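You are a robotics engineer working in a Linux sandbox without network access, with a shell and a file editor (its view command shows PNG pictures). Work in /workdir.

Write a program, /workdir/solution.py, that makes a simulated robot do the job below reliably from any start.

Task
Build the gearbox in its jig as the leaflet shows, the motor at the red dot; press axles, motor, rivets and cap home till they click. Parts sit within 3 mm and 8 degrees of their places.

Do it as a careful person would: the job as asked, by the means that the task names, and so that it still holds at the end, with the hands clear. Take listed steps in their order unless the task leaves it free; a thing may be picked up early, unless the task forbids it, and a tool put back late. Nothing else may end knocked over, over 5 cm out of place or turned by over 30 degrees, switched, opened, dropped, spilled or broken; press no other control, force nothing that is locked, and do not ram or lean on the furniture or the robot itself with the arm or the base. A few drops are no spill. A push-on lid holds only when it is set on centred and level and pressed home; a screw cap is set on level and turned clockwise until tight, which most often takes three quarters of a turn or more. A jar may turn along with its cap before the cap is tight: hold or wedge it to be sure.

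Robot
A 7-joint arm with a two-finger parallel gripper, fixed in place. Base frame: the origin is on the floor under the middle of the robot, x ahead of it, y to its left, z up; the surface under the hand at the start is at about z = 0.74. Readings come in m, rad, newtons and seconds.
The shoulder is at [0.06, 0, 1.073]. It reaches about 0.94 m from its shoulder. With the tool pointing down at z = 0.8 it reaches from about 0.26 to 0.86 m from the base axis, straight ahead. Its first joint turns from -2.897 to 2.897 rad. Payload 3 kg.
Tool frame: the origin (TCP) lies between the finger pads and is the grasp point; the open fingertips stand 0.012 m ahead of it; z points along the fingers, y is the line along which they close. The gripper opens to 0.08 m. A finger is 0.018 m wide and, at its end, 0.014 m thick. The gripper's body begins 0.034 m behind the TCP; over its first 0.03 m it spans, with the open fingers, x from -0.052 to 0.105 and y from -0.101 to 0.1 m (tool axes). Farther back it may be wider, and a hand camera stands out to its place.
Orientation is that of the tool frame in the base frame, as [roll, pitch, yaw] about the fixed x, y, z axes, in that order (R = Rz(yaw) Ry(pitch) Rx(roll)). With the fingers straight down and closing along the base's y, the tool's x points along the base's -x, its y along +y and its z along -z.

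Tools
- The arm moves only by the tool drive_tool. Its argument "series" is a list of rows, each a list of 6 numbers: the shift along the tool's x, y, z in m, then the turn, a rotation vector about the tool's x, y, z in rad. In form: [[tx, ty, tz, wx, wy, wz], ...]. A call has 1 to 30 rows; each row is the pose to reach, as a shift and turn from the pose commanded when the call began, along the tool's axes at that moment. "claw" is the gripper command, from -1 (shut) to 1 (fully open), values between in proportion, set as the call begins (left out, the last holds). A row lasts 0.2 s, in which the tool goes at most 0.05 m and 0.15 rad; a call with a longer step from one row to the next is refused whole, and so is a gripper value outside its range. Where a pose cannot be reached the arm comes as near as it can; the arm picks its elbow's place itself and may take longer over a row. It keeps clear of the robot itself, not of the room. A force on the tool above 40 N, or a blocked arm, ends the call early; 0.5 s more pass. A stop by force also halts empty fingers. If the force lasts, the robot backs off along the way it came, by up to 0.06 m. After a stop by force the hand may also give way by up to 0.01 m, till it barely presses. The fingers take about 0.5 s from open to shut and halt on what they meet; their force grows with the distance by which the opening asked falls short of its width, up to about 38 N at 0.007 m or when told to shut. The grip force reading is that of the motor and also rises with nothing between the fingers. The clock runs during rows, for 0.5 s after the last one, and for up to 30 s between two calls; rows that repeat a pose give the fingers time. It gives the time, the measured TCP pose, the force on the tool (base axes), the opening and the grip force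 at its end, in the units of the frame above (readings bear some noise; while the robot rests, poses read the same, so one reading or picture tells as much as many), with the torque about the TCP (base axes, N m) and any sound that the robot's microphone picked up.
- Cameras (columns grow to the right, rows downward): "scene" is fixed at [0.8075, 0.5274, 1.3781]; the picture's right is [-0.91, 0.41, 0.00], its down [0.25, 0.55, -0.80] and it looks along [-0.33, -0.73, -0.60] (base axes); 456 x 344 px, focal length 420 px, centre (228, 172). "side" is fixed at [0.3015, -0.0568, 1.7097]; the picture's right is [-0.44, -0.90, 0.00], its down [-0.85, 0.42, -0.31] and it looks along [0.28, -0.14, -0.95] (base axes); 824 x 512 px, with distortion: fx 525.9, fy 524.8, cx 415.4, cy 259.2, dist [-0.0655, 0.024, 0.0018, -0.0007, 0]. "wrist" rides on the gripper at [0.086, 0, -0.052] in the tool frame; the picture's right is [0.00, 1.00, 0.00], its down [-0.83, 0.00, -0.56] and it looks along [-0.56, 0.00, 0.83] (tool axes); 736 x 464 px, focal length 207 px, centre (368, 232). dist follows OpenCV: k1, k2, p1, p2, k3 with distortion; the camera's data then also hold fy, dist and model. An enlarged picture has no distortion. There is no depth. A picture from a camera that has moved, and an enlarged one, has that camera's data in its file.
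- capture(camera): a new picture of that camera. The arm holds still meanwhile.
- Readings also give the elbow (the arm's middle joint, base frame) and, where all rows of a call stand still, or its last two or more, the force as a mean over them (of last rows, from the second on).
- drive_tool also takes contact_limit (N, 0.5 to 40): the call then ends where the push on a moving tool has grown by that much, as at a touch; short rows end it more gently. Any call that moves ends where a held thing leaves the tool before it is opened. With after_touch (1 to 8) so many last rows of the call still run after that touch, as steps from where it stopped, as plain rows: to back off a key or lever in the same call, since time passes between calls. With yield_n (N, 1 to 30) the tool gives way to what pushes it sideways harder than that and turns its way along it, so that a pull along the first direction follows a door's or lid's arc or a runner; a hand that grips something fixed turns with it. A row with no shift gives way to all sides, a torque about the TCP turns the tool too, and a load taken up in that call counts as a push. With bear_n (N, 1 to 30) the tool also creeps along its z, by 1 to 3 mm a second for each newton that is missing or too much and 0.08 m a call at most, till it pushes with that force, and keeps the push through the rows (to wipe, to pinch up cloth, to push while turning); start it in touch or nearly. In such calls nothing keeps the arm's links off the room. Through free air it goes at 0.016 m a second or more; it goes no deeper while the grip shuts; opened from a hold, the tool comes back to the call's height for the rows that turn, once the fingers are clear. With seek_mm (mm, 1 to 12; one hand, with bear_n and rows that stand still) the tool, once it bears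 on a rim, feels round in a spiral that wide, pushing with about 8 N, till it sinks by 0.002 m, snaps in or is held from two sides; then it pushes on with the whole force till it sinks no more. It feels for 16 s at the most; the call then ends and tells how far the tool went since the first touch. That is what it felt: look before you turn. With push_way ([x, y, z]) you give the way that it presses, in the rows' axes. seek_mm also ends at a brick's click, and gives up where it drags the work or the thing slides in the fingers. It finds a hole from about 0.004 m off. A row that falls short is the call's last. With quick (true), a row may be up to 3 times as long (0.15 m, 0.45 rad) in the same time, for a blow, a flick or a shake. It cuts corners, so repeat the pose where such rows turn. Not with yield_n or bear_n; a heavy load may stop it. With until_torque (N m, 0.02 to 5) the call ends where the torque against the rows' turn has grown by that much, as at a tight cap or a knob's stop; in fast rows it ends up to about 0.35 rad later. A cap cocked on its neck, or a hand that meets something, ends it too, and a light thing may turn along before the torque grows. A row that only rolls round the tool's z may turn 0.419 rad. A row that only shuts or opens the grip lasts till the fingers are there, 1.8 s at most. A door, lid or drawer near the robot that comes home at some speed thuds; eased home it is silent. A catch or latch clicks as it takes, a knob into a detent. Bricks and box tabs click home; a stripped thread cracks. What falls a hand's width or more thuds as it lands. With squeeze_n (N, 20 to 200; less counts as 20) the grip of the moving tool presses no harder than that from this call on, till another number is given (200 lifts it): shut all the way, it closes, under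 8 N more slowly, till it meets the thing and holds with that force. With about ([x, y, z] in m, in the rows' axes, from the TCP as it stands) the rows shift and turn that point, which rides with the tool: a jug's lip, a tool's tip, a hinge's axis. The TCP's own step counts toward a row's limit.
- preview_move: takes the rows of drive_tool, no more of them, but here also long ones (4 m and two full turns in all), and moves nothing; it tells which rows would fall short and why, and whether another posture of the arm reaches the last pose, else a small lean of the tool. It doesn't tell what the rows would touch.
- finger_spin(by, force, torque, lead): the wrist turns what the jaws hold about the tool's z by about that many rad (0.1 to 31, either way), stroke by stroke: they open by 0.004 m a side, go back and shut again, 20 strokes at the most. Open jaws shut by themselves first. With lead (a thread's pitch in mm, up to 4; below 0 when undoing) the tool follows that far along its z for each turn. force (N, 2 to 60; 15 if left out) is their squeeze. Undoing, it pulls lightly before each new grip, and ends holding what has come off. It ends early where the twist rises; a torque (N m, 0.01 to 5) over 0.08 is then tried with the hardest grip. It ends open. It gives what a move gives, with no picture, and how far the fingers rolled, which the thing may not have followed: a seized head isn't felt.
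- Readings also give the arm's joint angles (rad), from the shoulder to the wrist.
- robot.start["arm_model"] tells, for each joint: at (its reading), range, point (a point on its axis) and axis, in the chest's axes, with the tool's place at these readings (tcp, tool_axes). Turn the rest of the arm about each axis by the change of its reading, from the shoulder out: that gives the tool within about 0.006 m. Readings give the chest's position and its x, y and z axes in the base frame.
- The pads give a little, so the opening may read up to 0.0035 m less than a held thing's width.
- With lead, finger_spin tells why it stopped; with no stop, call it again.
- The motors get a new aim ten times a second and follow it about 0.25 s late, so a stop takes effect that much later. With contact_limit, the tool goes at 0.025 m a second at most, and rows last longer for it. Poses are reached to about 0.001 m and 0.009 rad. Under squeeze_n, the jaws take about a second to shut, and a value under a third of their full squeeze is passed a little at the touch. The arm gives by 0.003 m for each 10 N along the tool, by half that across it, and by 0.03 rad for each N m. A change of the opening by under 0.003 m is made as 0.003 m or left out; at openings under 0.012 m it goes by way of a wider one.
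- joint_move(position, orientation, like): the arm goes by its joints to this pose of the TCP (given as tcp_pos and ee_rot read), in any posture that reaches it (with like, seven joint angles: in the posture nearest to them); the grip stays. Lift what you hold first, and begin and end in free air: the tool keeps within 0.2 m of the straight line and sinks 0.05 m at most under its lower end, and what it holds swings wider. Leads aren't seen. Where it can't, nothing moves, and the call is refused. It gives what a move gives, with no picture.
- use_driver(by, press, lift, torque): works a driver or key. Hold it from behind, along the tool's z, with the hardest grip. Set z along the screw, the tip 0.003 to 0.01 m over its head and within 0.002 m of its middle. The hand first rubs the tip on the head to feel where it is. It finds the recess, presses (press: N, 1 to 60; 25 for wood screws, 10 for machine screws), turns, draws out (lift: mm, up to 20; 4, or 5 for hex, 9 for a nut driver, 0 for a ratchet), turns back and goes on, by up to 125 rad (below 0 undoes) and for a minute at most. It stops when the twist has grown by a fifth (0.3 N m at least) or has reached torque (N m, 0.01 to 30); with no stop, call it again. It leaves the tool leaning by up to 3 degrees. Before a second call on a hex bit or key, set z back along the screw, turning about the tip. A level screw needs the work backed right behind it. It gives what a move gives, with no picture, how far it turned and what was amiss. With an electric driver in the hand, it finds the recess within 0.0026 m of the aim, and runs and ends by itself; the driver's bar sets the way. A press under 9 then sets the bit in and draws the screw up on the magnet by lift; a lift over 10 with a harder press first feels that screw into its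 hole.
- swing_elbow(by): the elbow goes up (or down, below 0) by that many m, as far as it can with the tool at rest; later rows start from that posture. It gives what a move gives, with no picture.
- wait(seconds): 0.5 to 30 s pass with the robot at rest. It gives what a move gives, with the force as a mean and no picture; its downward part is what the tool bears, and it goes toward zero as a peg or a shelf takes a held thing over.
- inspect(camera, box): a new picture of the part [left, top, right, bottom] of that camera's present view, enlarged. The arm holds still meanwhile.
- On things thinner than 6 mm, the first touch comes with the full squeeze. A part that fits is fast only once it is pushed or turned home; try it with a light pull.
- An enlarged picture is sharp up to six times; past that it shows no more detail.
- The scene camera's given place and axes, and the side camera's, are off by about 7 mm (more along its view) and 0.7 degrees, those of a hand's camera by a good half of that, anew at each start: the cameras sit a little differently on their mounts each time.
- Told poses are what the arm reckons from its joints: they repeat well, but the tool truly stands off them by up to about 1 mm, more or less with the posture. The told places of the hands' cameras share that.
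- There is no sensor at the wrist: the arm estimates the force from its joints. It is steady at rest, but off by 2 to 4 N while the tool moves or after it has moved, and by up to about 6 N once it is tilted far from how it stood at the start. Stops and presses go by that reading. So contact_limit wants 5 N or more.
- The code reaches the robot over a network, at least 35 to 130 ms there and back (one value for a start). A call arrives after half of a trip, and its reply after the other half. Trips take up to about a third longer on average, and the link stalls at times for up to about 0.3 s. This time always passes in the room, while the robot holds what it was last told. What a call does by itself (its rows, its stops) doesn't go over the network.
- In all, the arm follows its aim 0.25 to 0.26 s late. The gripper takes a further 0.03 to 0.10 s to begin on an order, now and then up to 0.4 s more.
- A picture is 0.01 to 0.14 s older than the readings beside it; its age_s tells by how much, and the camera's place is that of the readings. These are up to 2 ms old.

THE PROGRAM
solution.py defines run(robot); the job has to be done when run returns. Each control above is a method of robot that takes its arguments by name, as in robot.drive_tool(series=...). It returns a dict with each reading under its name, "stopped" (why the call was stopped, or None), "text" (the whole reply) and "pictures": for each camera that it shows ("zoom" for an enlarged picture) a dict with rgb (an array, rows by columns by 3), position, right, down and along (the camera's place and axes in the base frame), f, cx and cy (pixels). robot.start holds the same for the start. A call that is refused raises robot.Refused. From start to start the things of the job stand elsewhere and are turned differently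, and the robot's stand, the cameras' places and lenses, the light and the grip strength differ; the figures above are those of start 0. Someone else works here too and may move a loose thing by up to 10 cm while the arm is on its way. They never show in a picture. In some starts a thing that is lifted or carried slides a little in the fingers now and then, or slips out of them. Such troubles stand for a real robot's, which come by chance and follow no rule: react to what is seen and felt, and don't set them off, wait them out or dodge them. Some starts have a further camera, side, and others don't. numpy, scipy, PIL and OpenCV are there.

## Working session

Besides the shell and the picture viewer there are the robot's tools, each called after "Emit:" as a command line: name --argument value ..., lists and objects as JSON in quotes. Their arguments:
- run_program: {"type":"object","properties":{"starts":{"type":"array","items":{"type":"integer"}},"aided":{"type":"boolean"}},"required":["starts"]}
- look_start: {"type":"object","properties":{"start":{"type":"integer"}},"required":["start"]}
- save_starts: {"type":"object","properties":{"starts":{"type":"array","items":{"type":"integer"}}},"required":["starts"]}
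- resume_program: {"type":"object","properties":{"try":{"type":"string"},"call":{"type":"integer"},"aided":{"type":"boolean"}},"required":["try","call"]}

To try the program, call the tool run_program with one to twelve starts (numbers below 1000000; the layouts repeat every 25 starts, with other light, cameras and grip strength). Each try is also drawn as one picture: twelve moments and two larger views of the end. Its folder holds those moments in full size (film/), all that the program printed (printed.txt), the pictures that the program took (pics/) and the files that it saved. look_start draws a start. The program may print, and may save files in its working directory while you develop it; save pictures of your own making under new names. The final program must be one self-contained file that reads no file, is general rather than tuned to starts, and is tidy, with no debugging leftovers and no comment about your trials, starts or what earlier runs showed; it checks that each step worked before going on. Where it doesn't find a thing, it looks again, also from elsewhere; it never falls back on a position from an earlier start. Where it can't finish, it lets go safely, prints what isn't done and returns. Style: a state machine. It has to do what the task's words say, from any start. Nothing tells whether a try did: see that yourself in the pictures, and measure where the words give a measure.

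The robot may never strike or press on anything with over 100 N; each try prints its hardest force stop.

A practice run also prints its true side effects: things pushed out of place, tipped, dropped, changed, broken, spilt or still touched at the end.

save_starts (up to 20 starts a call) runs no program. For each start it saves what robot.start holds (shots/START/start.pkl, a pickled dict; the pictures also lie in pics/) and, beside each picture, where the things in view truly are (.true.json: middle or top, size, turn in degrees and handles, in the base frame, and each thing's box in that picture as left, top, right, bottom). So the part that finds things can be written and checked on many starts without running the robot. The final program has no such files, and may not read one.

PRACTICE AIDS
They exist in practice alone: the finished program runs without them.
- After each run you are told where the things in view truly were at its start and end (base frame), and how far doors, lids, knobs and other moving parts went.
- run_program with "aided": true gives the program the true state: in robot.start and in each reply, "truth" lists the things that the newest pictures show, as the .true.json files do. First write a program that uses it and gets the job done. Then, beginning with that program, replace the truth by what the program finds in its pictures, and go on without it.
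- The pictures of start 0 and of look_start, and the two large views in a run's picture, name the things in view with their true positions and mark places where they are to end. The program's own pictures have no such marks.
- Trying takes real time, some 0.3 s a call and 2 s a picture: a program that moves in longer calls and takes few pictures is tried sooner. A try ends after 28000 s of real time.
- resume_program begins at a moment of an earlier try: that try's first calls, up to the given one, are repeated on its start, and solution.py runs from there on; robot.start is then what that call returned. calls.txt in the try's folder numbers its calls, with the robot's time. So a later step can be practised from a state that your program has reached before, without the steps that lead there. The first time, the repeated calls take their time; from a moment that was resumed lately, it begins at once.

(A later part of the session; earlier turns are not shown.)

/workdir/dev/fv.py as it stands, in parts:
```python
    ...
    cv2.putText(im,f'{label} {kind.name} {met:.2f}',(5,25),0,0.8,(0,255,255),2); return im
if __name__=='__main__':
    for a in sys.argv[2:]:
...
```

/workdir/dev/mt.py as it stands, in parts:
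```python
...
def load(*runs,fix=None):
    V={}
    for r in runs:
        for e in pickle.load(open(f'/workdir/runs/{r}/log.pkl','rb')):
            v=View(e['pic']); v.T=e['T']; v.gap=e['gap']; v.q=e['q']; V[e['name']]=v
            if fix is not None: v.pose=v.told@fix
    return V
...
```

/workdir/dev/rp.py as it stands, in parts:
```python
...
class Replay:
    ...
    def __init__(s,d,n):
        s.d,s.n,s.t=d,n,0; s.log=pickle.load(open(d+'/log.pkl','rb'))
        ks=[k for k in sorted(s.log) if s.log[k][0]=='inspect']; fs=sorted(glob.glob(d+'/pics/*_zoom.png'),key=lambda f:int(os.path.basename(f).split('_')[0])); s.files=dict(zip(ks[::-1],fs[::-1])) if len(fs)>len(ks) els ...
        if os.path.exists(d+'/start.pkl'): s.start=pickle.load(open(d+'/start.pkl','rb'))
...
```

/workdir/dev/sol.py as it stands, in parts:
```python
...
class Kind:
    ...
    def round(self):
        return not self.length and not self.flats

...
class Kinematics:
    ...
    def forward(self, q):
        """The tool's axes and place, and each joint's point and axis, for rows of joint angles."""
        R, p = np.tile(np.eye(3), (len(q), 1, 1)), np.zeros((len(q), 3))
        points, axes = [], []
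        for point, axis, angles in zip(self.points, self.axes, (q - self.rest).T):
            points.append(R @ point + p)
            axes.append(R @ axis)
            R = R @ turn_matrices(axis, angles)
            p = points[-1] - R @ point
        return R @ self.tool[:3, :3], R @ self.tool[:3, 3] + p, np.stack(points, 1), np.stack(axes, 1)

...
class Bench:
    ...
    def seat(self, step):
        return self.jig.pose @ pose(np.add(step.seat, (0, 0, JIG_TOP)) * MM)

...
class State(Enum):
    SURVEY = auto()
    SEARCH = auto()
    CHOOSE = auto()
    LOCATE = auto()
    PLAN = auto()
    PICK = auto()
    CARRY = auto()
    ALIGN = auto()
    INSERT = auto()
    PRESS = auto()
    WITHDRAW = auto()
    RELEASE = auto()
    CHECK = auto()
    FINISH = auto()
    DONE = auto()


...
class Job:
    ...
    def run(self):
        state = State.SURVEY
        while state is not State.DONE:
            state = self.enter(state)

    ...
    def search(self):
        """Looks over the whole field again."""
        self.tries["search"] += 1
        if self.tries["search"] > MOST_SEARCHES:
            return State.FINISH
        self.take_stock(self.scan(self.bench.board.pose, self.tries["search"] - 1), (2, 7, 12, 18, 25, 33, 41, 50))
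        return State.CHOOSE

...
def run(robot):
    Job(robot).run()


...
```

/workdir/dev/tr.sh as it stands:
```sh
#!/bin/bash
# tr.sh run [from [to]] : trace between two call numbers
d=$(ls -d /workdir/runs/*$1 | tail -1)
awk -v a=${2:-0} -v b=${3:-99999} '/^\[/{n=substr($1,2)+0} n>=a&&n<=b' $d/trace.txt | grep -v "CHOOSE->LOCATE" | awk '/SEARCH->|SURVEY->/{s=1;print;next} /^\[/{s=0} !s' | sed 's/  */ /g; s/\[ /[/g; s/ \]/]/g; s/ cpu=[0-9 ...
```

Emit:
run_program --starts '[0,1,2,5,8,11]'

```text
start 0: the program ran to its end; ended at 1037 s after 613 calls; force stops 0; side effects: none; picture: runs/020_start0/film.png
truly, at the start (base frame, m): grey gear case middle [0.498, -0.107, 0.757], turned 71.0 degrees; white gear middle [0.76, -0.104, 0.758], turned -89.0 degrees; white gear middle [0.761, -0.154, 0.758], turned -89.0 degrees; white gear middle [0.762, -0.204, 0.758], turned -89.0 degrees; orange output gear middle [0.688, -0.258, 0.762], turned -163.0 degrees; long red sleeve middle [0.619, -0.008, 0.756], turned -57.0 degrees; middle yellow sleeve middle [0.729, -0.353, 0.752], turned -143.0 degrees; short blue sleeve middle [0.755, -0.36, 0.75], turned -95.0 degrees; blue top plate middle [0.569, -0.345, 0.75], turned -91.0 degrees; black feed roller middle [0.693, -0.087, 0.752], turned -121.0 degrees; small motor middle [0.643, -0.067, 0.751], turned 91.0 degrees; black push rivet middle [0.493, -0.217, 0.745], turned -80.0 degrees; black push rivet middle [0.812, -0.291, 0.745], turned -42.0 degrees; black push rivet middle [0.586, -0.424, 0.745], turned -89.0 degrees; black push rivet middle [0.407, -0.381, 0.745], turned -155.0 degrees; green shaft cap middle [0.643, -0.383, 0.75], turned -6.0 degrees
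truly, at the end (base frame, m): grey gear case middle [0.62, 0.048, 0.765], turned -90.0 degrees; white gear middle [0.62, 0.078, 0.762], turned 0.0 degrees; white gear middle [0.62, 0.054, 0.766], turned -29.0 degrees; white gear middle [0.62, 0.03, 0.77], turned -29.0 degrees; orange output gear middle [0.62, 0.006, 0.786], turned -126.0 degrees; long red sleeve middle [0.62, 0.078, 0.773], turned 22.0 degrees; middle yellow sleeve middle [0.62, 0.054, 0.775], turned -68.0 degrees; short blue sleeve middle [0.62, 0.03, 0.777], turned 39.0 degrees; blue top plate middle [0.619, 0.047, 0.783], turned -90.0 degrees; black feed roller middle [0.62, 0.006, 0.791], turned -76.0 degrees; steel axle middle [0.62, 0.03, 0.769], turned -29.0 degrees; small motor middle [0.62, 0.101, 0.772], turned -90.0 degrees; black push rivet middle [0.599, 0.108, 0.784], turned -132.0 degrees; black push rivet middle [0.641, 0.108, 0.784], turned 17.0 degrees; black push rivet middle [0.599, -0.013, 0.784], turned 121.0 degrees; black push rivet middle [0.641, -0.013, 0.784], turned -12.0 degrees
The gearbox is built.
built 20 cpu 155 {'SEARCH': 0, 'LOCATE': 29, 'PICK': 33, 'PRESS': 10}

start 1: the program ran to its end; ended at 385 s after 211 calls; force stops 0; side effects: none; picture: runs/020_start1/film.png
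truly, at the start (base frame, m): grey gear case middle [0.462, 0.252, 0.757], turned -137.0 degrees; white gear middle [0.656, 0.511, 0.758], turned -45.0 degrees; white gear middle [0.691, 0.476, 0.758], turned -45.0 degrees; white gear middle [0.727, 0.44, 0.758], turned -45.0 degrees; orange output gear middle [0.762, 0.405, 0.77], turned -45.0 degrees; long red sleeve middle [0.837, 0.356, 0.754], turned 160.0 degrees; middle yellow sleeve middle [0.633, 0.411, 0.752], turned -148.0 degrees; blue top plate middle [0.71, 0.185, 0.75], turned -47.0 degrees; black feed roller middle [0.604, 0.181, 0.746], turned 57.0 degrees; small motor middle [0.584, 0.56, 0.748], turned -15.0 degrees; black push rivet middle [0.653, 0.147, 0.745], turned -164.0 degrees; black push rivet middle [0.536, 0.422, 0.746], turned -148.0 degrees; black push rivet middle [0.356, 0.448, 0.745], turned -130.0 degrees; black push rivet middle [0.591, 0.315, 0.745], turned -152.0 degrees; green shaft cap middle [0.86, 0.216, 0.744], turned 169.0 degrees; plate rest middle [0.71, 0.185, 0.744], turned -47.0 degrees
truly, at the end (base frame, m): grey gear case middle [0.44, 0.507, 0.765], turned -45.0 degrees; white gear middle [0.655, 0.512, 0.758], turned -45.0 degrees; white gear middle [0.691, 0.476, 0.758], turned -45.0 degrees; white gear middle [0.726, 0.441, 0.758], turned -45.0 degrees; orange output gear middle [0.761, 0.405, 0.77], turned -45.0 degrees; long red sleeve middle [0.836, 0.357, 0.754], turned 160.0 degrees; middle yellow sleeve middle [0.632, 0.412, 0.752], turned -148.0 degrees; blue top plate middle [0.71, 0.185, 0.75], turned -47.0 degrees; black feed roller middle [0.604, 0.181, 0.746], turned 57.0 degrees; steel axle middle [0.418, 0.529, 0.769], turned -30.0 degrees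; steel axle middle [0.627, 0.38, 0.758], turned 44.0 degrees; small motor middle [0.584, 0.56, 0.748], turned -15.0 degrees; black push rivet middle [0.653, 0.147, 0.745], turned -164.0 degrees; black push rivet middle [0.536, 0.422, 0.746], turned -152.0 degrees; black push rivet middle [0.356, 0.448, 0.745], turned -130.0 degrees; black push rivet middle [0.591, 0.315, 0.745], turned -152.0 degrees
Not built in: axle, white gear, white gear, white gear, output gear, motor, red sleeve, yellow sleeve, blue sleeve, plate, rivet, rivet, rivet, rivet, roller, cap
built 4 cpu 111 {'SEARCH': 4, 'LOCATE': 9, 'PICK': 5, 'PRESS': 3}

start 2: the program ran to its end; ended at 1133 s after 691 calls; force stops 0; side effects: none; picture: runs/020_start2/film.png
truly, at the start (base frame, m): grey gear case middle [0.282, -0.402, 0.757], turned 112.0 degrees; white gear middle [0.511, -0.585, 0.758], turned -135.0 degrees; white gear middle [0.475, -0.621, 0.758], turned -135.0 degrees; white gear middle [0.44, -0.656, 0.758], turned -135.0 degrees; orange output gear middle [0.376, -0.67, 0.762], turned 91.0 degrees; long red sleeve middle [0.372, -0.371, 0.748], turned -127.0 degrees; middle yellow sleeve middle [0.459, -0.692, 0.746], turned 52.0 degrees; short blue sleeve middle [0.344, -0.563, 0.75], turned 80.0 degrees; blue top plate middle [0.193, -0.562, 0.75], turned -132.0 degrees; black feed roller middle [0.096, -0.609, 0.746], turned 161.0 degrees; small motor middle [0.489, -0.486, 0.748], turned 64.0 degrees; black push rivet middle [0.219, -0.765, 0.745], turned 113.0 degrees; black push rivet middle [0.242, -0.679, 0.751], turned 33.0 degrees; black push rivet middle [0.405, -0.594, 0.751], turned -74.0 degrees; black push rivet middle [0.425, -0.543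, 0.751], turned 12.0 degrees; green shaft cap middle [0.142, -0.703, 0.744], turned 88.0 degrees
truly, at the end (base frame, m): grey gear case middle [0.508, -0.369, 0.765], turned -135.0 degrees; white gear middle [0.529, -0.348, 0.762], turned -59.0 degrees; white gear middle [0.512, -0.365, 0.766], turned -81.0 degrees; white gear middle [0.495, -0.382, 0.77], turned -82.0 degrees; orange output gear middle [0.478, -0.399, 0.786], turned 104.0 degrees; middle yellow sleeve middle [0.512, -0.365, 0.775], turned 118.0 degrees; short blue sleeve middle [0.495, -0.382, 0.777], turned 143.0 degrees; blue top plate middle [0.508, -0.369, 0.783], turned -135.0 degrees; black feed roller middle [0.478, -0.399, 0.791], turned -123.0 degrees; steel axle middle [0.529, -0.348, 0.769], turned -104.0 degrees; steel axle middle [0.512, -0.365, 0.769], turned -75.0 degrees; steel axle middle [0.495, -0.382, 0.769], turned -75.0 degrees; small motor middle [0.545, -0.332, 0.772], turned 44.0 degrees; black push rivet middle [0.48, -0.427, 0.784], turned -90.0 degrees; black push rivet middle [0.45, -0.398, 0.784], turned -180.0 degrees; black push rivet middle [0.565, -0.341, 0.784], turned -45.0 degrees
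Not built in: cap
built 19 cpu 181 {'SEARCH': 4, 'LOCATE': 31, 'PICK': 36, 'PRESS': 10}

start 5: the program ran to its end; ended at 820 s after 534 calls; force stops 0; side effects: none; picture: runs/020_start5/film.png
truly, at the start (base frame, m): grey gear case middle [0.47, 0.316, 0.757], turned -161.0 degrees; white gear middle [0.616, 0.548, 0.758], turned -46.0 degrees; white gear middle [0.651, 0.513, 0.758], turned -46.0 degrees; white gear middle [0.686, 0.477, 0.758], turned -46.0 degrees; orange output gear middle [0.754, 0.435, 0.762], turned -21.0 degrees; long red sleeve middle [0.743, 0.301, 0.754], turned -149.0 degrees; middle yellow sleeve middle [0.677, 0.385, 0.752], turned 136.0 degrees; short blue sleeve middle [0.43, 0.512, 0.752], turned -142.0 degrees; blue top plate middle [0.615, 0.185, 0.75], turned -44.0 degrees; black feed roller middle [0.599, 0.44, 0.752], turned -48.0 degrees; small motor middle [0.582, 0.49, 0.754], turned -73.0 degrees; black push rivet middle [0.39, 0.244, 0.745], turned -47.0 degrees; black push rivet middle [0.457, 0.488, 0.753], turned -42.0 degrees; black push rivet middle [0.327, 0.398, 0.745], turned 44.0 degrees; green shaft cap middle [0.677, 0.241, 0.744], turned 129.0 degrees; plate rest middle [0.615, 0.185, 0.744], turned -44.0 degrees
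truly, at the end (base frame, m): grey gear case middle [0.405, 0.542, 0.765], turned -45.0 degrees; white gear middle [0.384, 0.563, 0.762], turned 29.0 degrees; white gear middle [0.401, 0.546, 0.766], turned 1.0 degrees; white gear middle [0.418, 0.529, 0.77], turned 14.0 degrees; orange output gear middle [0.435, 0.512, 0.786], turned 14.0 degrees; long red sleeve middle [0.384, 0.563, 0.773], turned -23.0 degrees; middle yellow sleeve middle [0.4, 0.547, 0.775], turned -152.0 degrees; short blue sleeve middle [0.418, 0.53, 0.777], turned -104.0 degrees; blue top plate middle [0.406, 0.542, 0.783], turned -45.0 degrees; black feed roller middle [0.599, 0.439, 0.752], turned -48.0 degrees; small motor middle [0.367, 0.58, 0.772], turned -45.0 degrees; black push rivet middle [0.166, 0.533, 0.745], turned -104.0 degrees; black push rivet middle [0.604, 0.307, 0.745], turned -162.0 degrees; black push rivet middle [0.636, 0.367, 0.757], turned -76.0 degrees; green shaft cap middle [0.677, 0.241, 0.744], turned 129.0 degrees; beige parts board middle [0.664, 0.42, 0.749], turned -46.0 degrees
Not built in: rivet, rivet, rivet, rivet, roller, cap
built 14 cpu 160 {'SEARCH': 4, 'LOCATE': 26, 'PICK': 23, 'PRESS': 6}

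start 8: the program ran to its end; ended at 451 s after 260 calls; force stops 0; side effects: none; picture: runs/020_start8/film.png
truly, at the start (base frame, m): grey gear case middle [0.396, -0.176, 0.757], turned 59.0 degrees; white gear middle [0.784, -0.06, 0.758], turned -91.0 degrees; white gear middle [0.783, -0.11, 0.758], turned -91.0 degrees; white gear middle [0.783, -0.16, 0.758], turned -91.0 degrees; orange output gear middle [0.752, -0.232, 0.762], turned 100.0 degrees; long red sleeve middle [0.694, 0.121, 0.748], turned 79.0 degrees; middle yellow sleeve middle [0.611, -0.385, 0.746], turned 100.0 degrees; short blue sleeve middle [0.759, 0.021, 0.744], turned -73.0 degrees; blue top plate middle [0.57, -0.273, 0.75], turned -90.0 degrees; black feed roller middle [0.635, -0.15, 0.75], turned -125.0 degrees; small motor middle [0.631, 0.013, 0.756], turned -114.0 degrees; black push rivet middle [0.633, -0.352, 0.745], turned 155.0 degrees; black push rivet middle [0.764, 0.068, 0.745], turned 54.0 degrees; black push rivet middle [0.559, -0.147, 0.745], turned -36.0 degrees; black push rivet middle [0.518, -0.391, 0.745], turned 142.0 degrees; green shaft cap middle [0.702, -0.277, 0.75], turned 63.0 degrees
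truly, at the end (base frame, m): grey gear case middle [0.62, 0.097, 0.765], turned -90.0 degrees; white gear middle [0.62, 0.127, 0.762], turned -15.0 degrees; white gear middle [0.62, 0.103, 0.766], turned -31.0 degrees; white gear middle [0.62, 0.079, 0.77], turned -50.0 degrees; orange output gear middle [0.62, 0.055, 0.786], turned 112.0 degrees; long red sleeve middle [0.694, 0.121, 0.748], turned 79.0 degrees; middle yellow sleeve middle [0.611, -0.385, 0.746], turned 100.0 degrees; short blue sleeve middle [0.759, 0.021, 0.744], turned -73.0 degrees; blue top plate middle [0.57, -0.273, 0.75], turned -90.0 degrees; black feed roller middle [0.635, -0.15, 0.75], turned -125.0 degrees; small motor middle [0.631, 0.012, 0.756], turned -97.0 degrees; black push rivet middle [0.633, -0.352, 0.745], turned 155.0 degrees; black push rivet middle [0.764, 0.068, 0.745], turned 54.0 degrees; black push rivet middle [0.559, -0.147, 0.745], turned -36.0 degrees; black push rivet middle [0.518, -0.391, 0.745], turned 142.0 degrees; green shaft cap middle [0.702, -0.278, 0.75], turned 63.0 degrees
vec(S)] for S in steps], **options)
                   ~~~~~~~~~~~~~~~~~~~~~^^^^^^^^^^^^^^^^^^^^^^^^^^^^^^^^^^^^^^^^^^^^^^^^^^^^^^^^^^^^
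  File "solution.py", line 2131, in call
    r = getattr(s._r, name)(**kw); s.n += 1; s.t = r.get('time', s.t)
           ~~~~~~~~~~~~^^
Refused: row 3 steps farther than a row can; nothing moved

built 9 cpu 108 {'SEARCH': 3, 'LOCATE': 12, 'PICK': 9, 'PRESS': 4}

start 11: the program ran to its end; ended at 582 s after 367 calls; force stops 0; side effects: none; picture: runs/020_start11/film.png
truly, at the start (base frame, m): grey gear case middle [0.453, 0.066, 0.757], turned 119.0 degrees; white gear middle [0.775, -0.002, 0.758], turned -90.0 degrees; white gear middle [0.775, -0.052, 0.758], turned -90.0 degrees; white gear middle [0.775, -0.102, 0.758], turned -90.0 degrees; orange output gear middle [0.747, -0.168, 0.762], turned -121.0 degrees; long red sleeve middle [0.826, -0.315, 0.748], turned 86.0 degrees; middle yellow sleeve middle [0.716, -0.32, 0.746], turned -176.0 degrees; short blue sleeve middle [0.464, -0.115, 0.744], turned -107.0 degrees; blue top plate middle [0.492, -0.228, 0.75], turned -84.0 degrees; black feed roller middle [0.623, -0.332, 0.746], turned -167.0 degrees; small motor middle [0.715, 0.08, 0.748], turned -173.0 degrees; black push rivet middle [0.715, -0.064, 0.751], turned -66.0 degrees; black push rivet middle [0.819, -0.197, 0.748], turned 8.0 degrees; black push rivet middle [0.587, 0.014, 0.745], turned 140.0 degrees; black push rivet middle [0.417, -0.124, 0.745], turned -162.0 degrees; green shaft cap middle [0.797, -0.163, 0.75], turned -85.0 degrees
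truly, at the end (base frame, m): grey gear case middle [0.62, 0.147, 0.765], turned -90.0 degrees; white gear middle [0.62, 0.177, 0.762], turned -8.0 degrees; white gear middle [0.62, 0.154, 0.766], turned -53.0 degrees; white gear middle [0.62, 0.129, 0.77], turned -31.0 degrees; orange output gear middle [0.62, 0.105, 0.786], turned -91.0 degrees; long red sleeve middle [0.826, -0.315, 0.748], turned 86.0 degrees; middle yellow sleeve middle [0.716, -0.32, 0.746], turned -176.0 degrees; blue top plate middle [0.492, -0.228, 0.75], turned -84.0 degrees; black feed roller middle [0.623, -0.332, 0.746], turned -167.0 degrees; small motor middle [0.62, 0.199, 0.774], turned 90.0 degrees; black push rivet middle [0.715, -0.065, 0.751], turned -156.0 degrees; black push rivet middle [0.819, -0.197, 0.748], turned 8.0 degrees; black push rivet middle [0.587, 0.014, 0.745], turned 140.0 degrees; green shaft cap middle [0.798, -0.163, 0.75], turned -85.0 degrees; beige parts board middle [0.721, -0.127, 0.749], turned -90.0 degrees; leaflet middle [0.935, -0.029, 0.873], turned -91.0 degrees
vec(S)] for S in steps], **options)
                   ~~~~~~~~~~~~~~~~~~~~~^^^^^^^^^^^^^^^^^^^^^^^^^^^^^^^^^^^^^^^^^^^^^^^^^^^^^^^^^^^^
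  File "solution.py", line 2131, in call
    r = getattr(s._r, name)(**kw); s.n += 1; s.t = r.get('time', s.t)
           ~~~~~~~~~~~~^^
Refused: row 5 steps farther than a row can; nothing moved

built 10 cpu 106 {'SEARCH': 1, 'LOCATE': 16, 'PICK': 16, 'PRESS': 9}
```

```bash
cd /workdir; ls runs/020_start0/film | tr '\n' ' '; cat > dev/an.py <<'E'
"an.py run...: one line per pick, with what was unusual"
import sys,glob,re
def rows(d):
    R=[]
    for l in open(d+'/trace.txt'):
        m=re.match(r'\[(\d+)\] (\w+)->(\w+) (.*)',l)
        if m: R.append([int(m[1]),m[2],m[3],m[4],[]])
        elif R: R[-1][4].append(l.strip())
    return R
def num(s): return re.sub(r'\s+',' ',re.sub(r'(\.\d)\d+',r'\1',s)).replace('[ ','[').replace(' ]',']')
def summary(d,lo=0,hi=1e9):
    out=[]; last=None
    for n,a,b,s,sub in rows(d):
        if not lo<=n<=hi: continue
        name=s.split(' b=')[0]; t=' '.join(sub); seat=re.search(r'seat\[(.*?)\]',s); tilt=re.search(r' t(\d+) ',s)
        if a in('LOCATE',) and (name!=last): out.append(f'\n{n} {name}:'); last=name
        if a=='LOCATE':
            sc=re.findall(r'score=([-\d.]+)',t) or re.findall(r'fit \w+ met=([\d.]+)',t)[-1:] or ['-']
            out.append(f'L{n}({sc[0][1:]} t{tilt[1]})'+('' if b=='PLAN' else '>'+b))
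        elif a=='PLAN':
            m=re.search(r'goal=(\w+) cost=([\d.]+).*tilt (\S+)',s); out.append(f'{m[1]}{m[2]},{m[3].replace("->","/")}' if m and b=='PICK' else 'noplan')
        elif a=='PICK':
            if b not in('CARRY','INSERT'): out.append(f"pick{n}>{b}[{' '.join(re.findall(r'met=[\d.]+|stop\w*|row.{12}',t))} {re.search(r'gap=\S+',s)[0]}]")
        elif a=='ALIGN':
            m=re.search(r'hand (\S+) (.*?) d=\[(.*?)\] r=\[(.*?)\]',t); dd=max(abs(float(x)) for x in m[3].split()); rr=max(abs(float(x)) for x in m[4].split()); rg=re.search(r'register met=(\S+)',t)[1]
            if dd>1 or rr>2.5 or float(m[1])<.5 or float(rg)<.45: out.append(f'A{n}(h{m[1][1:]} d{dd:.1f} r{rr:.0f} g{rg[1:]})')
        elif a=='INSERT' and b in('ALIGN','WITHDRAW'): out.append('x')
        elif a=='PRESS':
            F=re.findall(r'F=\[.*?([-\d.]+)\s*\]',t); out.append('P'+(F and str(int(max(map(float,F)))) or ''))
        elif a=='CHECK' and b!='CHOOSE': out.append(f'C({num(seat[1]) if seat else ""})' +('' if b=='PLAN' else '>'+b))
        elif a=='SEARCH': out.append(f'SEARCH{n}')
        elif b=='SEARCH' and a not in('CHOOSE',): out.append(f'{a}{n}>SEARCH')
        for w in re.findall(r'\b(snap|pop|thud|crack\w*|Traceback|blocked|left the|leaves)\b',t): out.append({'snap':'*'}.get(w,w.upper()+str(n)))
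    return ' '.join(out)
if __name__=='__main__':
    args=[a for a in sys.argv[1:] if not a.isdigit() or a.startswith('0')]; lim=[int(a) for a in sys.argv[1:] if a not in args]
    for a in args:
        for d in sorted(glob.glob(f'/workdir/runs/{a}' if '_' in a else f'/workdir/runs/{a}_*')): print('==',d.split('/')[-1],summary(d,*lim))
E
python dev/an.py 020
```

```text
00_0s.png 01_54s.png 02_97s.png 03_125s.png 04_179s.png 05_252s.png 06_352s.png 07_486s.png 08_673s.png 09_790s.png 10_928s.png 11_1037s.png == 020_start0 
22 red sleeve: L22(.90 t0) upright3.1,0/0 
36 case: L36(.73 t0) seat0.2,0/0 
56 axle: L56(.67 t0) seat0.0,0/0 P18 * L78(.62 t0) seat0.0,0/0 P18 * L103(.62 t0) seat0.0,0/0 P20 * L129(.62 t0) seat0.0,0/0 P18 * 
151 white gear: L151(.84 t0) seat2.4,0/0 L170(.84 t0) seat2.4,0/0 L189(.84 t0) seat2.4,0/0 
208 output gear: L208(.79 t0) seat0.8,0/0 
227 motor: L227(.47 t44) seat7.6,30/22 pick231>LOCATE[met=0.38 row 9: the forc gap=20.1] L236(.47 t41) seat1.4,25/16 pick240>LOCATE[met=0.32 gap=25.8] L242(.48 t39) seat1.5,25/14 pick246>LOCATE[met=0.31 gap=25.8] L248(.69 t74) seat3.9,52/22 C(0.1 1.1 0.6) home0.9,0/0 P17 * 
284 red sleeve: L284(.90 t0) seat0.9,0/0 
303 yellow sleeve: L303(.76 t0) seat0.8,0/0 
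322 blue sleeve: L322(.77 t0) seat1.0,0/0 A333(h.40 d1.7 r7 g.68) A336(h.91 d0.4 r6 g.68) 
350 plate: L350(.84 t0) seat0.2,0/0 
370 rivet: L370(.78 t86) lying5.3,4/0 L384(.73 t88) holder7.6,50/38 L401(.74 t6) seat0.5,0/6 A412(h.66 d1.3 r3 g.59) P14 * L422(.82 t88) aside9.6,12/12 L436(.75 t88) lying5.4,0/2 L450(.75 t88) seat5.5,48/40 C(0.3 1.6 0.4) home0.5,0/0 P18 * L488(.76 t89) lying6.9,4/4 L502(.75 t89) seat5.3,48/41 C(0.1 1.1 1.7) home0.5,0/0 P18 * L537(.68 t88) seat5.2,48/40 C(0.3 1.3 1.4) home0.5,0/0 P15 * 
572 roller: L572(.83 t0) seat0.0,0/0 
591 cap: L591(.88 t0) seat0.2,0/0 P12 *
== 020_start1 
22 case: L22(.72 t0) seat0.1,0/0 
41 axle: L41(.63 t0) seat0.0,0/0 P14 * L67(.61 t0) seat0.0,0/0 P15 * L92(.59 t0) seat0.0,0/0 x P15 * L128(.59 t0) seat0.0,0/0 CARRY138>SEARCH SEARCH140 L158(.31 t90)>SEARCH SEARCH162 L180(.43 t90) noplan L184(.26 t90)>SEARCH SEARCH188 L206(.31 t90)>SEARCH SEARCH210
== 020_start11 
22 case: L22(.73 t0) seat0.2,0/0 
44 axle: L44(.67 t0) seat0.0,0/0 P16 * L66(.63 t0) seat0.0,0/0 x P13 * L100(.59 t0) seat0.0,0/0 P16 * L122(.59 t0) seat0.0,0/0 P16 * 
144 white gear: L144(.80 t0) seat2.4,0/0 L163(.80 t0) seat2.4,0/0 L182(.81 t0) seat2.4,0/0 
201 output gear: L201(.79 t0) seat0.8,0/0 
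220 motor: L220(.56 t89) lying5.3,0/1 L234(.63 t89) seat5.4,30/59 C(0.3 3.7 3. ) home0.9,0/0 P33 C(0.2 3.1 4.3) home0.9,0/0 P32 C(0.1 3.1 5.7) home0.7,0/0 P31 C(0.2 2.5 3.8) seat0.7,8/8 A314(h.44 d1.0 r2 g.79) P38 C(0.1 1.5 2.6) home0.9,0/0 P35 
345 red sleeve: L345(.92 t0) noplan L350(.90 t0) noplan L354(.92 t0) noplan L358(.93 t0) noplan L362(.93 t0)>SEARCH TRACEBACK362
== 020_start2 
22 case: L22(.72 t0) seat0.1,0/0 
41 axle: L41(.61 t0) seat0.0,0/0 P16 * L66(.61 t0) seat0.0,0/0 P14 * L88(.62 t0) seat0.0,0/0 P10 * L109(.65 t0) seat0.0,0/0 P13 * 
131 white gear: L131(.81 t0) seat2.4,0/0 L150(.83 t0) seat2.4,0/0 L169(.84 t0) seat2.4,0/0 
188 output gear: L188(.78 t0) seat0.8,0/0 A199(h.71 d1.1 r0 g.70) 
207 motor: L207(.61 t89) lying5.3,0/1 L222(.62 t89) lying8.4,0/1 L237(.64 t89) seat4.9,30/59 C( 0.2 -0.6 1.4) home0.9,0/0 P32 C(0.0 1.3 1.4) home0.9,0/0 P17 * 
285 red sleeve: L285(.93 t0) seat0.9,0/0 A296(h.57 d1.7 r0 g.74) 
304 yellow sleeve: L304(.79 t0) seat1.5,20/20 A315(h.45 d1.9 r10 g.71) A318(h.61 d0.9 r11 g.70) 
329 blue sleeve: L329(.84 t0) seat1.0,0/0 A340(h.91 d1.5 r1 g.68) 
348 plate: L348(.84 t0) seat0.2,0/0 A359(h.90 d1.1 r0 g.58) C(0.1 1.5 0.1 ) home0.1,0/0 
378 rivet: L378(.63 t87) lying5.6,0/3 pick382>LOCATE[met=0.89 row 6: the forc gap=15.2] L387(.63 t87) lying5.6,0/3 L401(.68 t88) holder7.4,48/40 A413(h.59 d1.4 r4 g.70) L419(.66 t4) seat0.5,0/0 A430(h.75 d1.6 r2 g.70) P14 * L441(.63 t87) lying5.4,0/3 L455(.71 t88) seat5.5,48/40 A467(h.68 d1.2 r1 g.59) C(0.1 1.5 0.3 ) home0.5,0/0 P15 * L489(.67 t91) lying7.1,4/4 L503(.74 t88) seat4.9,50/38 A515(h.74 d1.0 r1 g.74) C(0.1 0.7 1.7) home0.5,0/0 P14 * L536(.76 t91) lying8.9,25/25 L551(.71 t88) seat5.1,50/38 A564(h.70 d1.1 r1 g.73) C(0.0 0.9 1.4) home0.5,0/0 P16 * 
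585 roller: L585(.85 t0) seat0.0,4/4 A596(h.72 d1.2 r2 g.63) 
604 cap: L604(.90 t0) seat1.9,25/25 A615(h.46 d1.6 r12 g.63) C(0.1 1.7 0.3) home0.2,0/0 pick630>SEARCH[ gap=20.6] SEARCH631 L649( t0)>SEARCH SEARCH649 L667( t0)>SEARCH SEARCH667 L685(.89 t0) seat1.0,4/4 pick689>SEARCH[ gap=20.6] SEARCH690
== 020_start5 
22 blue sleeve: L22(.89 t0) upright3.2,0/0 
36 rivet: L36(.71 t90) lying6.8,0/0 
50 case: L50(.66 t0) seat0.1,0/0 A61(h.41 d5.2 r1 g.80) 
69 axle: L69(.58 t0) seat0.0,0/0 P14 * L91(.63 t0) seat0.0,0/0 x P16 * L126(.69 t0) seat0.0,0/0 P15 * L148(.65 t0) seat0.0,0/0 P14 * 
170 white gear: L170(.84 t0) seat2.4,0/0 L189(.78 t0) seat2.4,0/0 A200(h.84 d0.3 r3 g.67) L208(.78 t0) seat2.4,0/0 
227 output gear: L227(.76 t0) seat1.0,12/12 A238(h.42 d2.6 r1 g.66) 
246 motor: L246(.60 t90) lying6.8,0/1 L260(.67 t89) holder6.2,48/41 A271(h.61 d1.3 r3 g.70) L277(.63 t0) seat0.7,8/8 A288(h.67 d1.1 r1 g.73) P33 POP292 C(0.1 1.6 0.6) home0.9,0/0 P14 * 
316 red sleeve: L316(.88 t0) seat0.9,0/0 x x x 
361 yellow sleeve: L361(.77 t0) seat0.9,0/0 A372(h.87 d1.0 r1 g.68) x 
388 blue sleeve: L388(.87 t0) seat1.0,0/0 A399(h.41 d0.4 r2 g.65) 
407 plate: L407(.82 t0) seat0.2,4/4 
427 rivet: L427(.77 t86) lying5.8,12/8 L441(.70 t90) holder7.8,50/40 A452(h.72 d1.8 r3 g.63) L461(.70 t4) seat0.5,0/0 pick465>SEARCH[ gap=16.4] SEARCH466 L484(.52 t85) noplan L488( t0)>SEARCH SEARCH488 L506(.49 t133) lying11.4,8/35 pick510>SEARCH[ gap=16.4] SEARCH511 L529(.49 t89) noplan L533( t90)>SEARCH SEARCH533
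== 020_start8 
22 case: L22(.74 t0) seat0.2,4/4 A34(h.75 d1.0 r0 g.76) 
47 axle: L47(.68 t0) seat0.0,0/0 P21 * L69(.67 t0) seat0.0,0/0 P20 * L91(.65 t0) seat0.0,0/0 P18 * L113(.65 t0) seat0.0,0/0 P20 * 
135 white gear: L135(.82 t0) seat2.4,0/0 L154(.81 t0) seat2.4,0/0 L173(.82 t0) seat2.4,0/0 
192 output gear: L192(.80 t0) seat0.8,0/0 
211 motor: L211(.23 t90)>SEARCH SEARCH215 L233(.32 t90)>SEARCH SEARCH237 L255(.19 t90)>SEARCH TRACEBACK255
```

View /workdir/runs/020_start0/film.png

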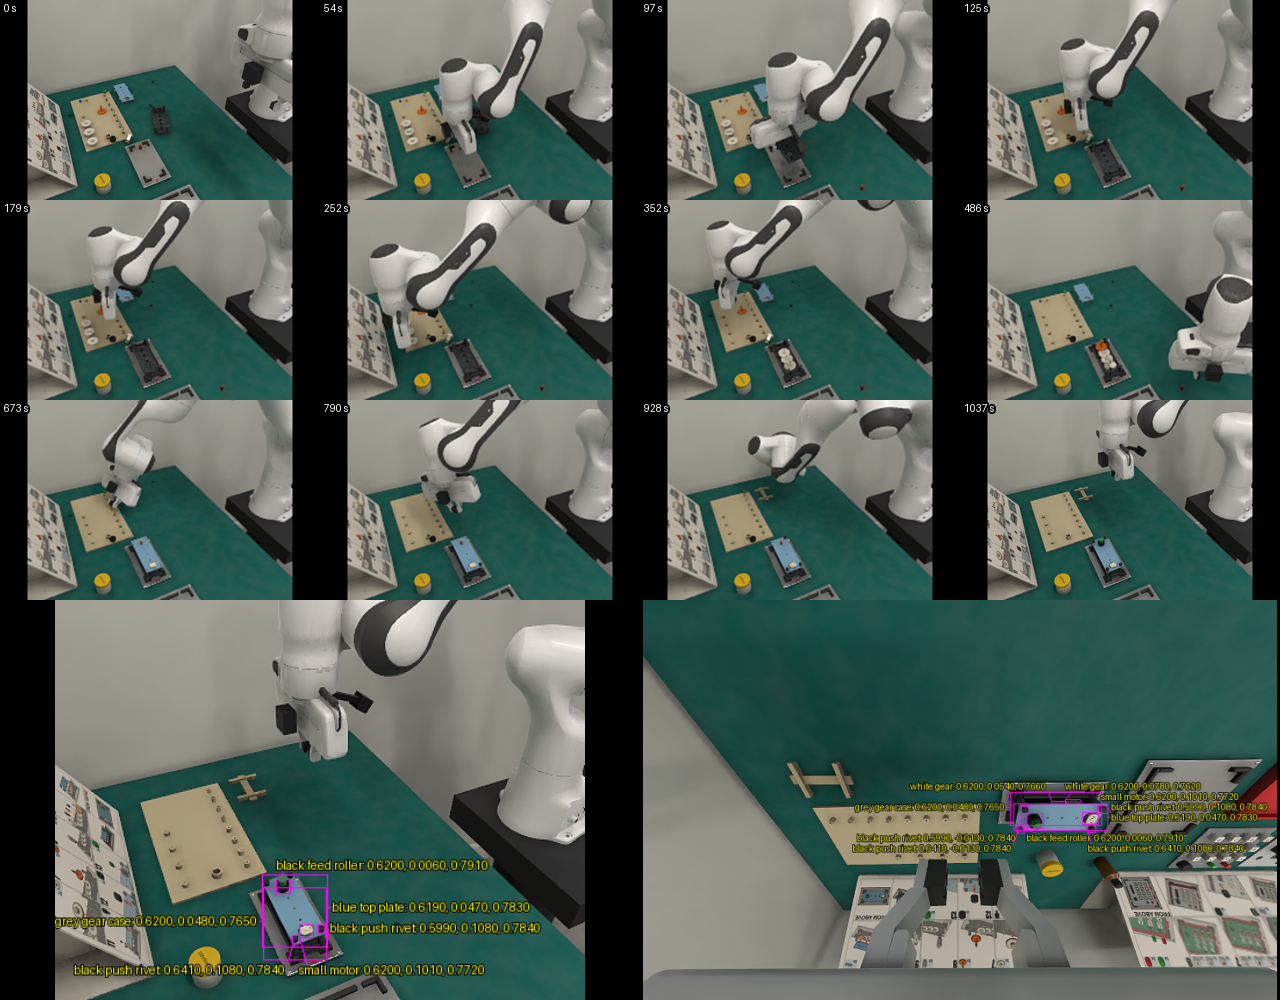

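```bash
cd /workdir; W=190 dev/tr.sh 020_start2 600 690 | grep -v "^ fit\|register"; W=190 dev/tr.sh 020_start5 461 465; tail -3 runs/020_start8/calls.txt | cut -c1-300
```

```text
[600] RELEASE->CHECK roller b=[-233.18 -99.71 51.62] t0 seat[0.48 0.77 0.17] t=1036
[602] CHECK->CHOOSE roller b=[-232.98 -100.14 50.85] t0 seat[0. 0. 0.] t=1036
[604] LOCATE->PLAN cap b=[218.14 -121.68 5.12] t0 t=1044
 identify cap score=0.90 d=[0.84 -0.33 0.13] tilt=0
[608] PLAN->PICK cap b=[218.14 -121.68 5.12] t0 goal=seat cost=1.9 w=14.0 rough=False tilt 25->25 lift=0.0 mid=[5.42 0. 9.59] t=1044
[608] PICK->CARRY cap b=[218.14 -121.68 5.12] t0 gap=12.6 t=1054
[614] CARRY->ALIGN cap b=[218.14 -121.68 5.12] t0 t=1060
[615] ALIGN->CARRY cap b=[-233.04 -101.94 78.24] t12 seat[1.79 16.89 11.71] t=1060
 hand 0.46 0.57 0.45 0.32 0.57 d=[1.29 0.1 -1.55] r=[-0.37 11.68 0.17]
[617] CARRY->ALIGN cap b=[-233.04 -101.94 78.24] t12 seat[1.79 16.89 11.71] t=1065
[618] ALIGN->INSERT cap b=[-233.47 -99.5 77.36] t0 seat[0.81 16.01 0.02] t=1068
 hand 0.53 0.50 0.42 0.37 0.32 d=[-0.79 -0.21 0.2] r=[0.11 1.89 -0.1]
[621] INSERT->RELEASE cap b=[-233.47 -99.5 77.36] t0 seat[0.81 16.01 0.02] t=1074
 #622 ['contact_limit=7'] row 6: the force on the tool p=[478. -398.9 817.1] F=[-1. -1. 2.] 
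 #623 [] p=[477.7 -398.4 816.4] F=[-1. -1. 8.] 
[626] RELEASE->CHECK cap b=[-233.38 -100.35 63.21] t0 seat[0.45 1.87 0.39] t=1077
[628] CHECK->PLAN cap b=[-232.86 -100.02 63.07] t0 seat[0.17 1.72 0.31] t=1077
[630] PLAN->PICK cap b=[-232.86 -100.02 63.07] t0 seat[0.17 1.72 0.31] goal=home cost=0.2 w=14.0 rough=False tilt 0->0 lift=0.0 mid=[0. -0. 8.3] t=1077
[630] PICK->SEARCH cap b=[-232.86 -100.02 63.07] t0 seat[0.17 1.72 0.31] gap=20.6 t=1081
[631] SEARCH->CHOOSE cap b=[-232.86 -100.02 63.07] t0 seat[0.17 1.72 0.31] cap[-235 -93 59] fix=[-0.74 1.12 -6.11][-0.05 -0.18 -0.16] t=1090
[649] LOCATE->SEARCH cap b=[-235.5 -92.51 59.2] t0 seat[8.04 -2.15 0.01] t=1090
[649] SEARCH->CHOOSE cap b=[-235.5 -92.51 59.2] t0 seat[8.04 -2.15 0.01] cap[-242 -77 49] fix=[-0.74 1.12 -6.11][-0.05 -0.18 -0.16] t=1106
[667] LOCATE->SEARCH cap b=[-242.5 -77.49 49.29] t0 t=1106
[667] SEARCH->CHOOSE cap b=[-242.5 -77.49 49.29] t0 cap[-246 -66 42] fix=[-0.74 1.12 -6.11][-0.05 -0.18 -0.16] t=1122
[685] LOCATE->PLAN cap b=[-234.27 -96.55 60.89] t0 seat[3.82 -0.46 0.01] t=1128
 identify cap score=0.89 d=[-29.9 13.31 18.68] tilt=0
[689] PLAN->PICK cap b=[-234.27 -96.55 60.89] t0 seat[3.82 -0.46 0.01] goal=seat cost=1.0 w=14.0 rough=False tilt 4->4 lift=0.0 mid=[0.95 0. 9.66] t=1128
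[689] PICK->SEARCH cap b=[-234.27 -96.55 60.89] t0 seat[3.82 -0.46 0.01] gap=20.6 t=1132
[690] SEARCH->FINISH cap b=[-234.27 -96.55 60.89] t0 seat[3.82 -0.46 0.01] cap[-234 -97 61] fix=[-0.74 1.12 -6.11][-0.05 -0.18 -0.16] t=1132
[690] FINISH->DONE cap b=[-234.27 -96.55 60.89] t0 seat[3.82 -0.46 0.01] t=1133
[461] LOCATE->PLAN rivet b=[19.11 -60.04 18.64] t4 t=742
 identify rivet score=0.70 d=[0.08 -1.76 1.27] tilt=4
[465] PLAN->PICK rivet b=[19.11 -60.04 18.64] t4 goal=seat cost=0.5 w=9.5 rough=False tilt 0->0 lift=0.0 mid=[0. 0. 14.6] t=742
[465] PICK->SEARCH rivet b=[19.11 -60.04 18.64] t4 gap=16.4 t=745
257 448.0 s inspect
258 450.0 s drive_tool
259 450.1 s inspect
```

```bash
cd /workdir; cat > dev/cl.py <<'E'
"cl.py run a b: the drive calls between two numbers"
import sys,pickle,glob,numpy as np
np.set_printoptions(precision=2,suppress=True,linewidth=200)
L=pickle.load(open(sorted(glob.glob(f'/workdir/runs/*{sys.argv[1]}'))[-1]+'/log.pkl','rb'))
for n in range(int(sys.argv[2]),int(sys.argv[3])+1):
    if n in L and L[n][0]!='inspect':
        nm,kw,r=L[n]; s=np.array(kw.get('series',[[0]*6]))
        print(n,len(s),(s[-1,:3]*1000).round(0),'q',np.array(r['joint angles']),'p',(np.array(r['tcp_pos'])*1000).round(1),'F',np.round(r['force']),f"g{r['finger_gap']*1000:.1f}",r['stopped'] or '',r.get('heard') or '',r['text'][:int(sys.argv[4])].replace('\n',' | ') if len(sys.argv)>4 else '')
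E
python dev/cl.py 020_start2 611 634 | cut -c1-170; python dev/cl.py 020_start2 631 631 500;  python dev/cl.py 020_start5 445 468 | cut -c1-170; python dev/cl.py 020_start8 250 260 | cut -c1-170; python dev/cl.py 020_start11 355 367 | cut -c1-170; python -c "
import pickle; print(pickle.load(open('/workdir/runs/020_start2/start.pkl','rb'))['arm_model']['range'])"
```

```text
611 4 [ 5. -0.  9.] q [-1.62  0.87  0.23  1.63 -1.02  0.59  1.71] p [ 142.7 -703.2  770.4] F [-0. -2. -1.] g20.2   
612 8 [ 6.  0. 14.] q [-1.61  0.9   0.21  1.61 -1.03  0.58  1.72] p [ 143.  -702.5  755.7] F [ 1. -1. -1.] g20.2   
613 1 [0. 0. 0.] q [-1.61  0.9   0.21  1.61 -1.03  0.58  1.72] p [ 143.  -702.5  755.8] F [ 0. -1. -1.] g12.6   
614 6 [-15.  -0. -32.] q [-1.62  0.83  0.23  1.66 -0.98  0.61  1.68] p [ 142.8 -702.8  790.9] F [ 1. -2. -1.] g12.6   
615 26 [ 393.   23. -225.] q [-1.46  0.58  0.56  2.19 -1.49  0.19  1.19] p [ 478.4 -399.6  828.4] F [-0. -1. -1.] g12.6   
618 18 [0. 1. 0.] q [-1.26  0.74  0.22  1.87 -2.05 -0.48  1.04] p [ 479.1 -398.8  827.7] F [-0. -2.  2.] g12.6   
621 5 [5. 0. 5.] q [-1.36  0.78  0.31  1.89 -2.03 -0.44  0.96] p [ 478.4 -398.9  819.8] F [ 0. -2. -0.] g12.6   
622 6 [4. 0. 5.] q [-1.36  0.79  0.32  1.89 -2.03 -0.44  0.95] p [ 478.  -398.9  817.1] F [-1. -1.  2.] g12.6 stopped in row 6: the force on the tool changed by as much a
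623 4 [2. 1. 2.] q [-1.37  0.79  0.32  1.89 -2.02 -0.43  0.94] p [ 477.7 -398.4  816.4] F [-1. -1.  8.] g12.6   
624 4 [1. 0. 1.] q [-1.37  0.8   0.33  1.89 -2.02 -0.43  0.94] p [ 477.7 -398.5  813. ] F [-1. -3. -0.] g12.6   
625 2 [-1. -1.  0.] q [-1.37  0.8   0.32  1.89 -2.02 -0.43  0.94] p [ 478.1 -398.7  812.3] F [-1. -3.  0.] g12.6   
626 1 [-0.  1. -0.] q [-1.38  0.8   0.34  1.9  -2.02 -0.41  0.93] p [ 478.1 -397.6  813.4] F [-3. -2. -0.] g12.6   
627 1 [0. 0. 0.] q [-1.38  0.8   0.33  1.9  -2.02 -0.41  0.93] p [ 478.2 -397.6  813.4] F [-1. -2. -0.] g17.8   
628 6 [-16.  -0. -20.] q [-1.33  0.73  0.28  1.9  -2.03 -0.46  0.99] p [ 478.3 -397.9  838. ] F [ 1. -2.  2.] g17.8   
631 15 [ 2. -1.  2.] q [-0.98  0.72  0.05  1.67 -2.59 -0.57  2.07] p [ 477.  -396.4  836.4] F [ 0. -3.  0.] g20.6   
632 11 [ 119.  150. -144.] q [-0.88  0.64 -0.06  1.78 -2.52 -0.57  2.09] p [ 465.9 -373.7  846.3] F [-0. -2.  0.] g20.6   
634 10 [-14.  60. -88.] q [-0.82  0.62 -0.12  1.8  -2.49 -0.57  2.09] p [ 464.5 -370.8  848.1] F [-0. -2. -1.] g20.6   
631 15 [ 2. -1.  2.] q [-0.98  0.72  0.05  1.67 -2.59 -0.57  2.07] p [ 477.  -396.4  836.4] F [ 0. -3.  0.] g20.6   time: 1080.7 | tcp_pos: [0.477, -0.3964, 0.8364] | ee_rot: [3.025, 0.389, 2.799] | force: [0.2, -2.7, 0.0] | ft_torque: [0.09, -0.05, 0.01] | finger_gap: 0.0206 | finger_force: 0.0 | joint angles: [-0.977, 0.719, 0.047, 1.667, -2.59, -0.567, 2.073] | elbow: [0.2138, -0.2219, 1.2569] | out of reach, approached as far as the arm can: row 6 (row 6: joint 6, 7 at its end (1 is at the shoulder); short by 0.002 m and 0.052 rad) | joints allow a turn about the tool's z of: [0.0, -5.934] | chest position: [-0.0, 0.0, 1.073] | 
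446 25 [44. 53. 40.] q [ 0.9   0.68  0.54  2.11 -1.41  1.24 -0.45] p [254.1 485.2 779.9] F [ 0.  2. -2.] g16.8   
448 4 [-7.  0.  8.] q [ 0.9   0.71  0.53  2.1  -1.42  1.24 -0.43] p [255.2 484.7 770.1] F [ 0. -0. -2.] g16.8   
449 8 [-11.  -0.  10.] q [ 0.91  0.74  0.52  2.09 -1.44  1.23 -0.42] p [256.1 484.7 755.7] F [-0. -0. -1.] g16.8   
450 1 [0. 0. 0.] q [ 0.91  0.74  0.52  2.09 -1.44  1.23 -0.42] p [256.1 484.7 755.8] F [ 0.  0. -1.] g8.8   
451 6 [ 27.  -0. -23.] q [ 0.89  0.65  0.55  2.13 -1.39  1.23 -0.46] p [255.7 484.9 790.7] F [-1.  1. -2.] g8.8   
452 27 [250.  32. 304.] q [ 0.1   0.95  0.25  1.66 -1.77 -0.3   1.02] p [629.3 357.5 784.1] F [-0. -1. -2.] g8.8   
455 5 [ 4. -1.  7.] q [ 0.31  0.96  0.02  1.55 -1.84 -0.41  1.25] p [630.7 358.7 776.8] F [ 1.  0. -0.] g8.8   
456 9 [6. 0. 8.] q [ 0.3   0.97  0.03  1.55 -1.83 -0.4   1.23] p [630.8 358.4 772.6] F [-1. -1. -1.] g8.8 stopped in row 9: the force on the tool changed by as much as wa
457 4 [2. 0. 2.] q [ 0.28  0.97  0.04  1.57 -1.82 -0.39  1.2 ] p [629.8 357.4 769.1] F [ 0. -2. -2.] g8.8   
458 2 [-0. -0.  1.] q [ 0.29  0.97  0.04  1.56 -1.82 -0.39  1.21] p [630.  358.3 769.1] F [-0. -1. -2.] g8.8   
459 3 [1. 0. 2.] q [ 0.28  0.98  0.04  1.56 -1.82 -0.39  1.2 ] p [629.9 358.1 767. ] F [-0. -1. -2.] g8.8   
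460 1 [0. 0. 0.] q [ 0.28  0.98  0.05  1.56 -1.81 -0.39  1.19] p [629.9 357.9 765.9] F [ 0.  0. -2.] g13.6   
461 6 [-15.  -0. -20.] q [ 0.34  0.92 -0.02  1.57 -1.85 -0.43  1.28] p [630.1 358.5 792. ] F [-0.  0. -3.] g13.6   
462 14 [-25. -44. -37.] q [ 0.43  0.93 -0.06  1.3  -2.46 -0.58  2.08] p [635.6 353.5 829.7] F [-0. -0. -2.] g13.6   
464 11 [-35.  47.  14.] q [ 0.46  0.92 -0.1   1.31 -2.44 -0.57  2.09] p [633.6 354.4 828.5] F [ 2. -1. -3.] g13.6   
466 12 [ 7.  4. 32.] q [ 0.46  0.91 -0.1   1.34 -2.43 -0.56  2.09] p [631.1 353.4 828.4] F [ 0. -0. -2.] g16.4   
467 14 [ 117.  344. -179.] q [ 0.69  0.81 -0.3   1.52 -2.29 -0.56  2.09] p [578.9 376.8 841.4] F [-0. -0. -2.] g16.4   
250 9 [-76. 163.  -0.] q [-1.9  -0.57  1.86  2.16  0.71  0.93 -0.88] p [609.1  13.4 939.6] F [-0.  0.  2.] g12.2   
252 10 [ 212. -100.    0.] q [-1.66 -0.45  1.31  2.57  0.63  0.8  -1.27] p [ 457.4 -164.5  939.7] F [1. 1. 2.] g12.2   
254 9 [-76. 163.   0.] q [-1.19 -0.67  1.29  2.64  0.84  0.92 -0.99] p [459.4  16.  939.9] F [-0. -1.  1.] g12.2   
256 20 [  28. -344.   81.] q [-2.61 -1.03  1.92  1.94  1.13  1.1   0.46] p [ 575.4 -309.4  858.8] F [0. 1. 1.] g12.2   
258 7 [-0. 90. -0.] q [-2.77 -1.14  1.98  1.59  1.11  1.19  0.63] p [ 664.9 -317.8  858.5] F [-2.  2.  1.] g12.2   
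355 6 [-0.  0.  1.] q [-0.42  0.89  0.    1.65  0.14  0.08  0.88] p [ 751.8 -317.5  800.7] F [0. 2. 2.] g24.6   
357 7 [-0. 90.  0.] q [-0.33  1.   -0.06  1.32  0.08  0.3   1.02] p [ 831.3 -301.6  840.1] F [-1.  2.  2.] g24.6   
359 5 [ 0. -0. -0.] q [-0.33  1.   -0.06  1.32  0.08  0.3   1.02] p [ 831.2 -301.7  840.1] F [-1.  2.  2.] g24.6   
361 7 [  0. -90.   0.] q [-0.43  0.89  0.02  1.65  0.1   0.07  0.91] p [ 752.  -318.1  800.9] F [0. 2. 3.] g24.6   
363 6 [ 0.  0. -0.] q [-0.43  0.89  0.01  1.65  0.11  0.08  0.9 ] p [ 752.1 -318.2  801.1] F [-0.  2.  3.] g24.6   
365 7 [ 0. 90.  0.] q [-0.32  1.   -0.07  1.31  0.11  0.3   1.  ] p [ 831.4 -301.7  839.7] F [1. 1. 1.] g24.6   
[[-2.86234, 2.86234], [-1.72788, 1.72788], [-2.86234, 2.86234], [0.10472, 3.03687], [-2.86234, 2.86234], [-0.57596, 3.12414], [-3.64774, 2.07694]]
```

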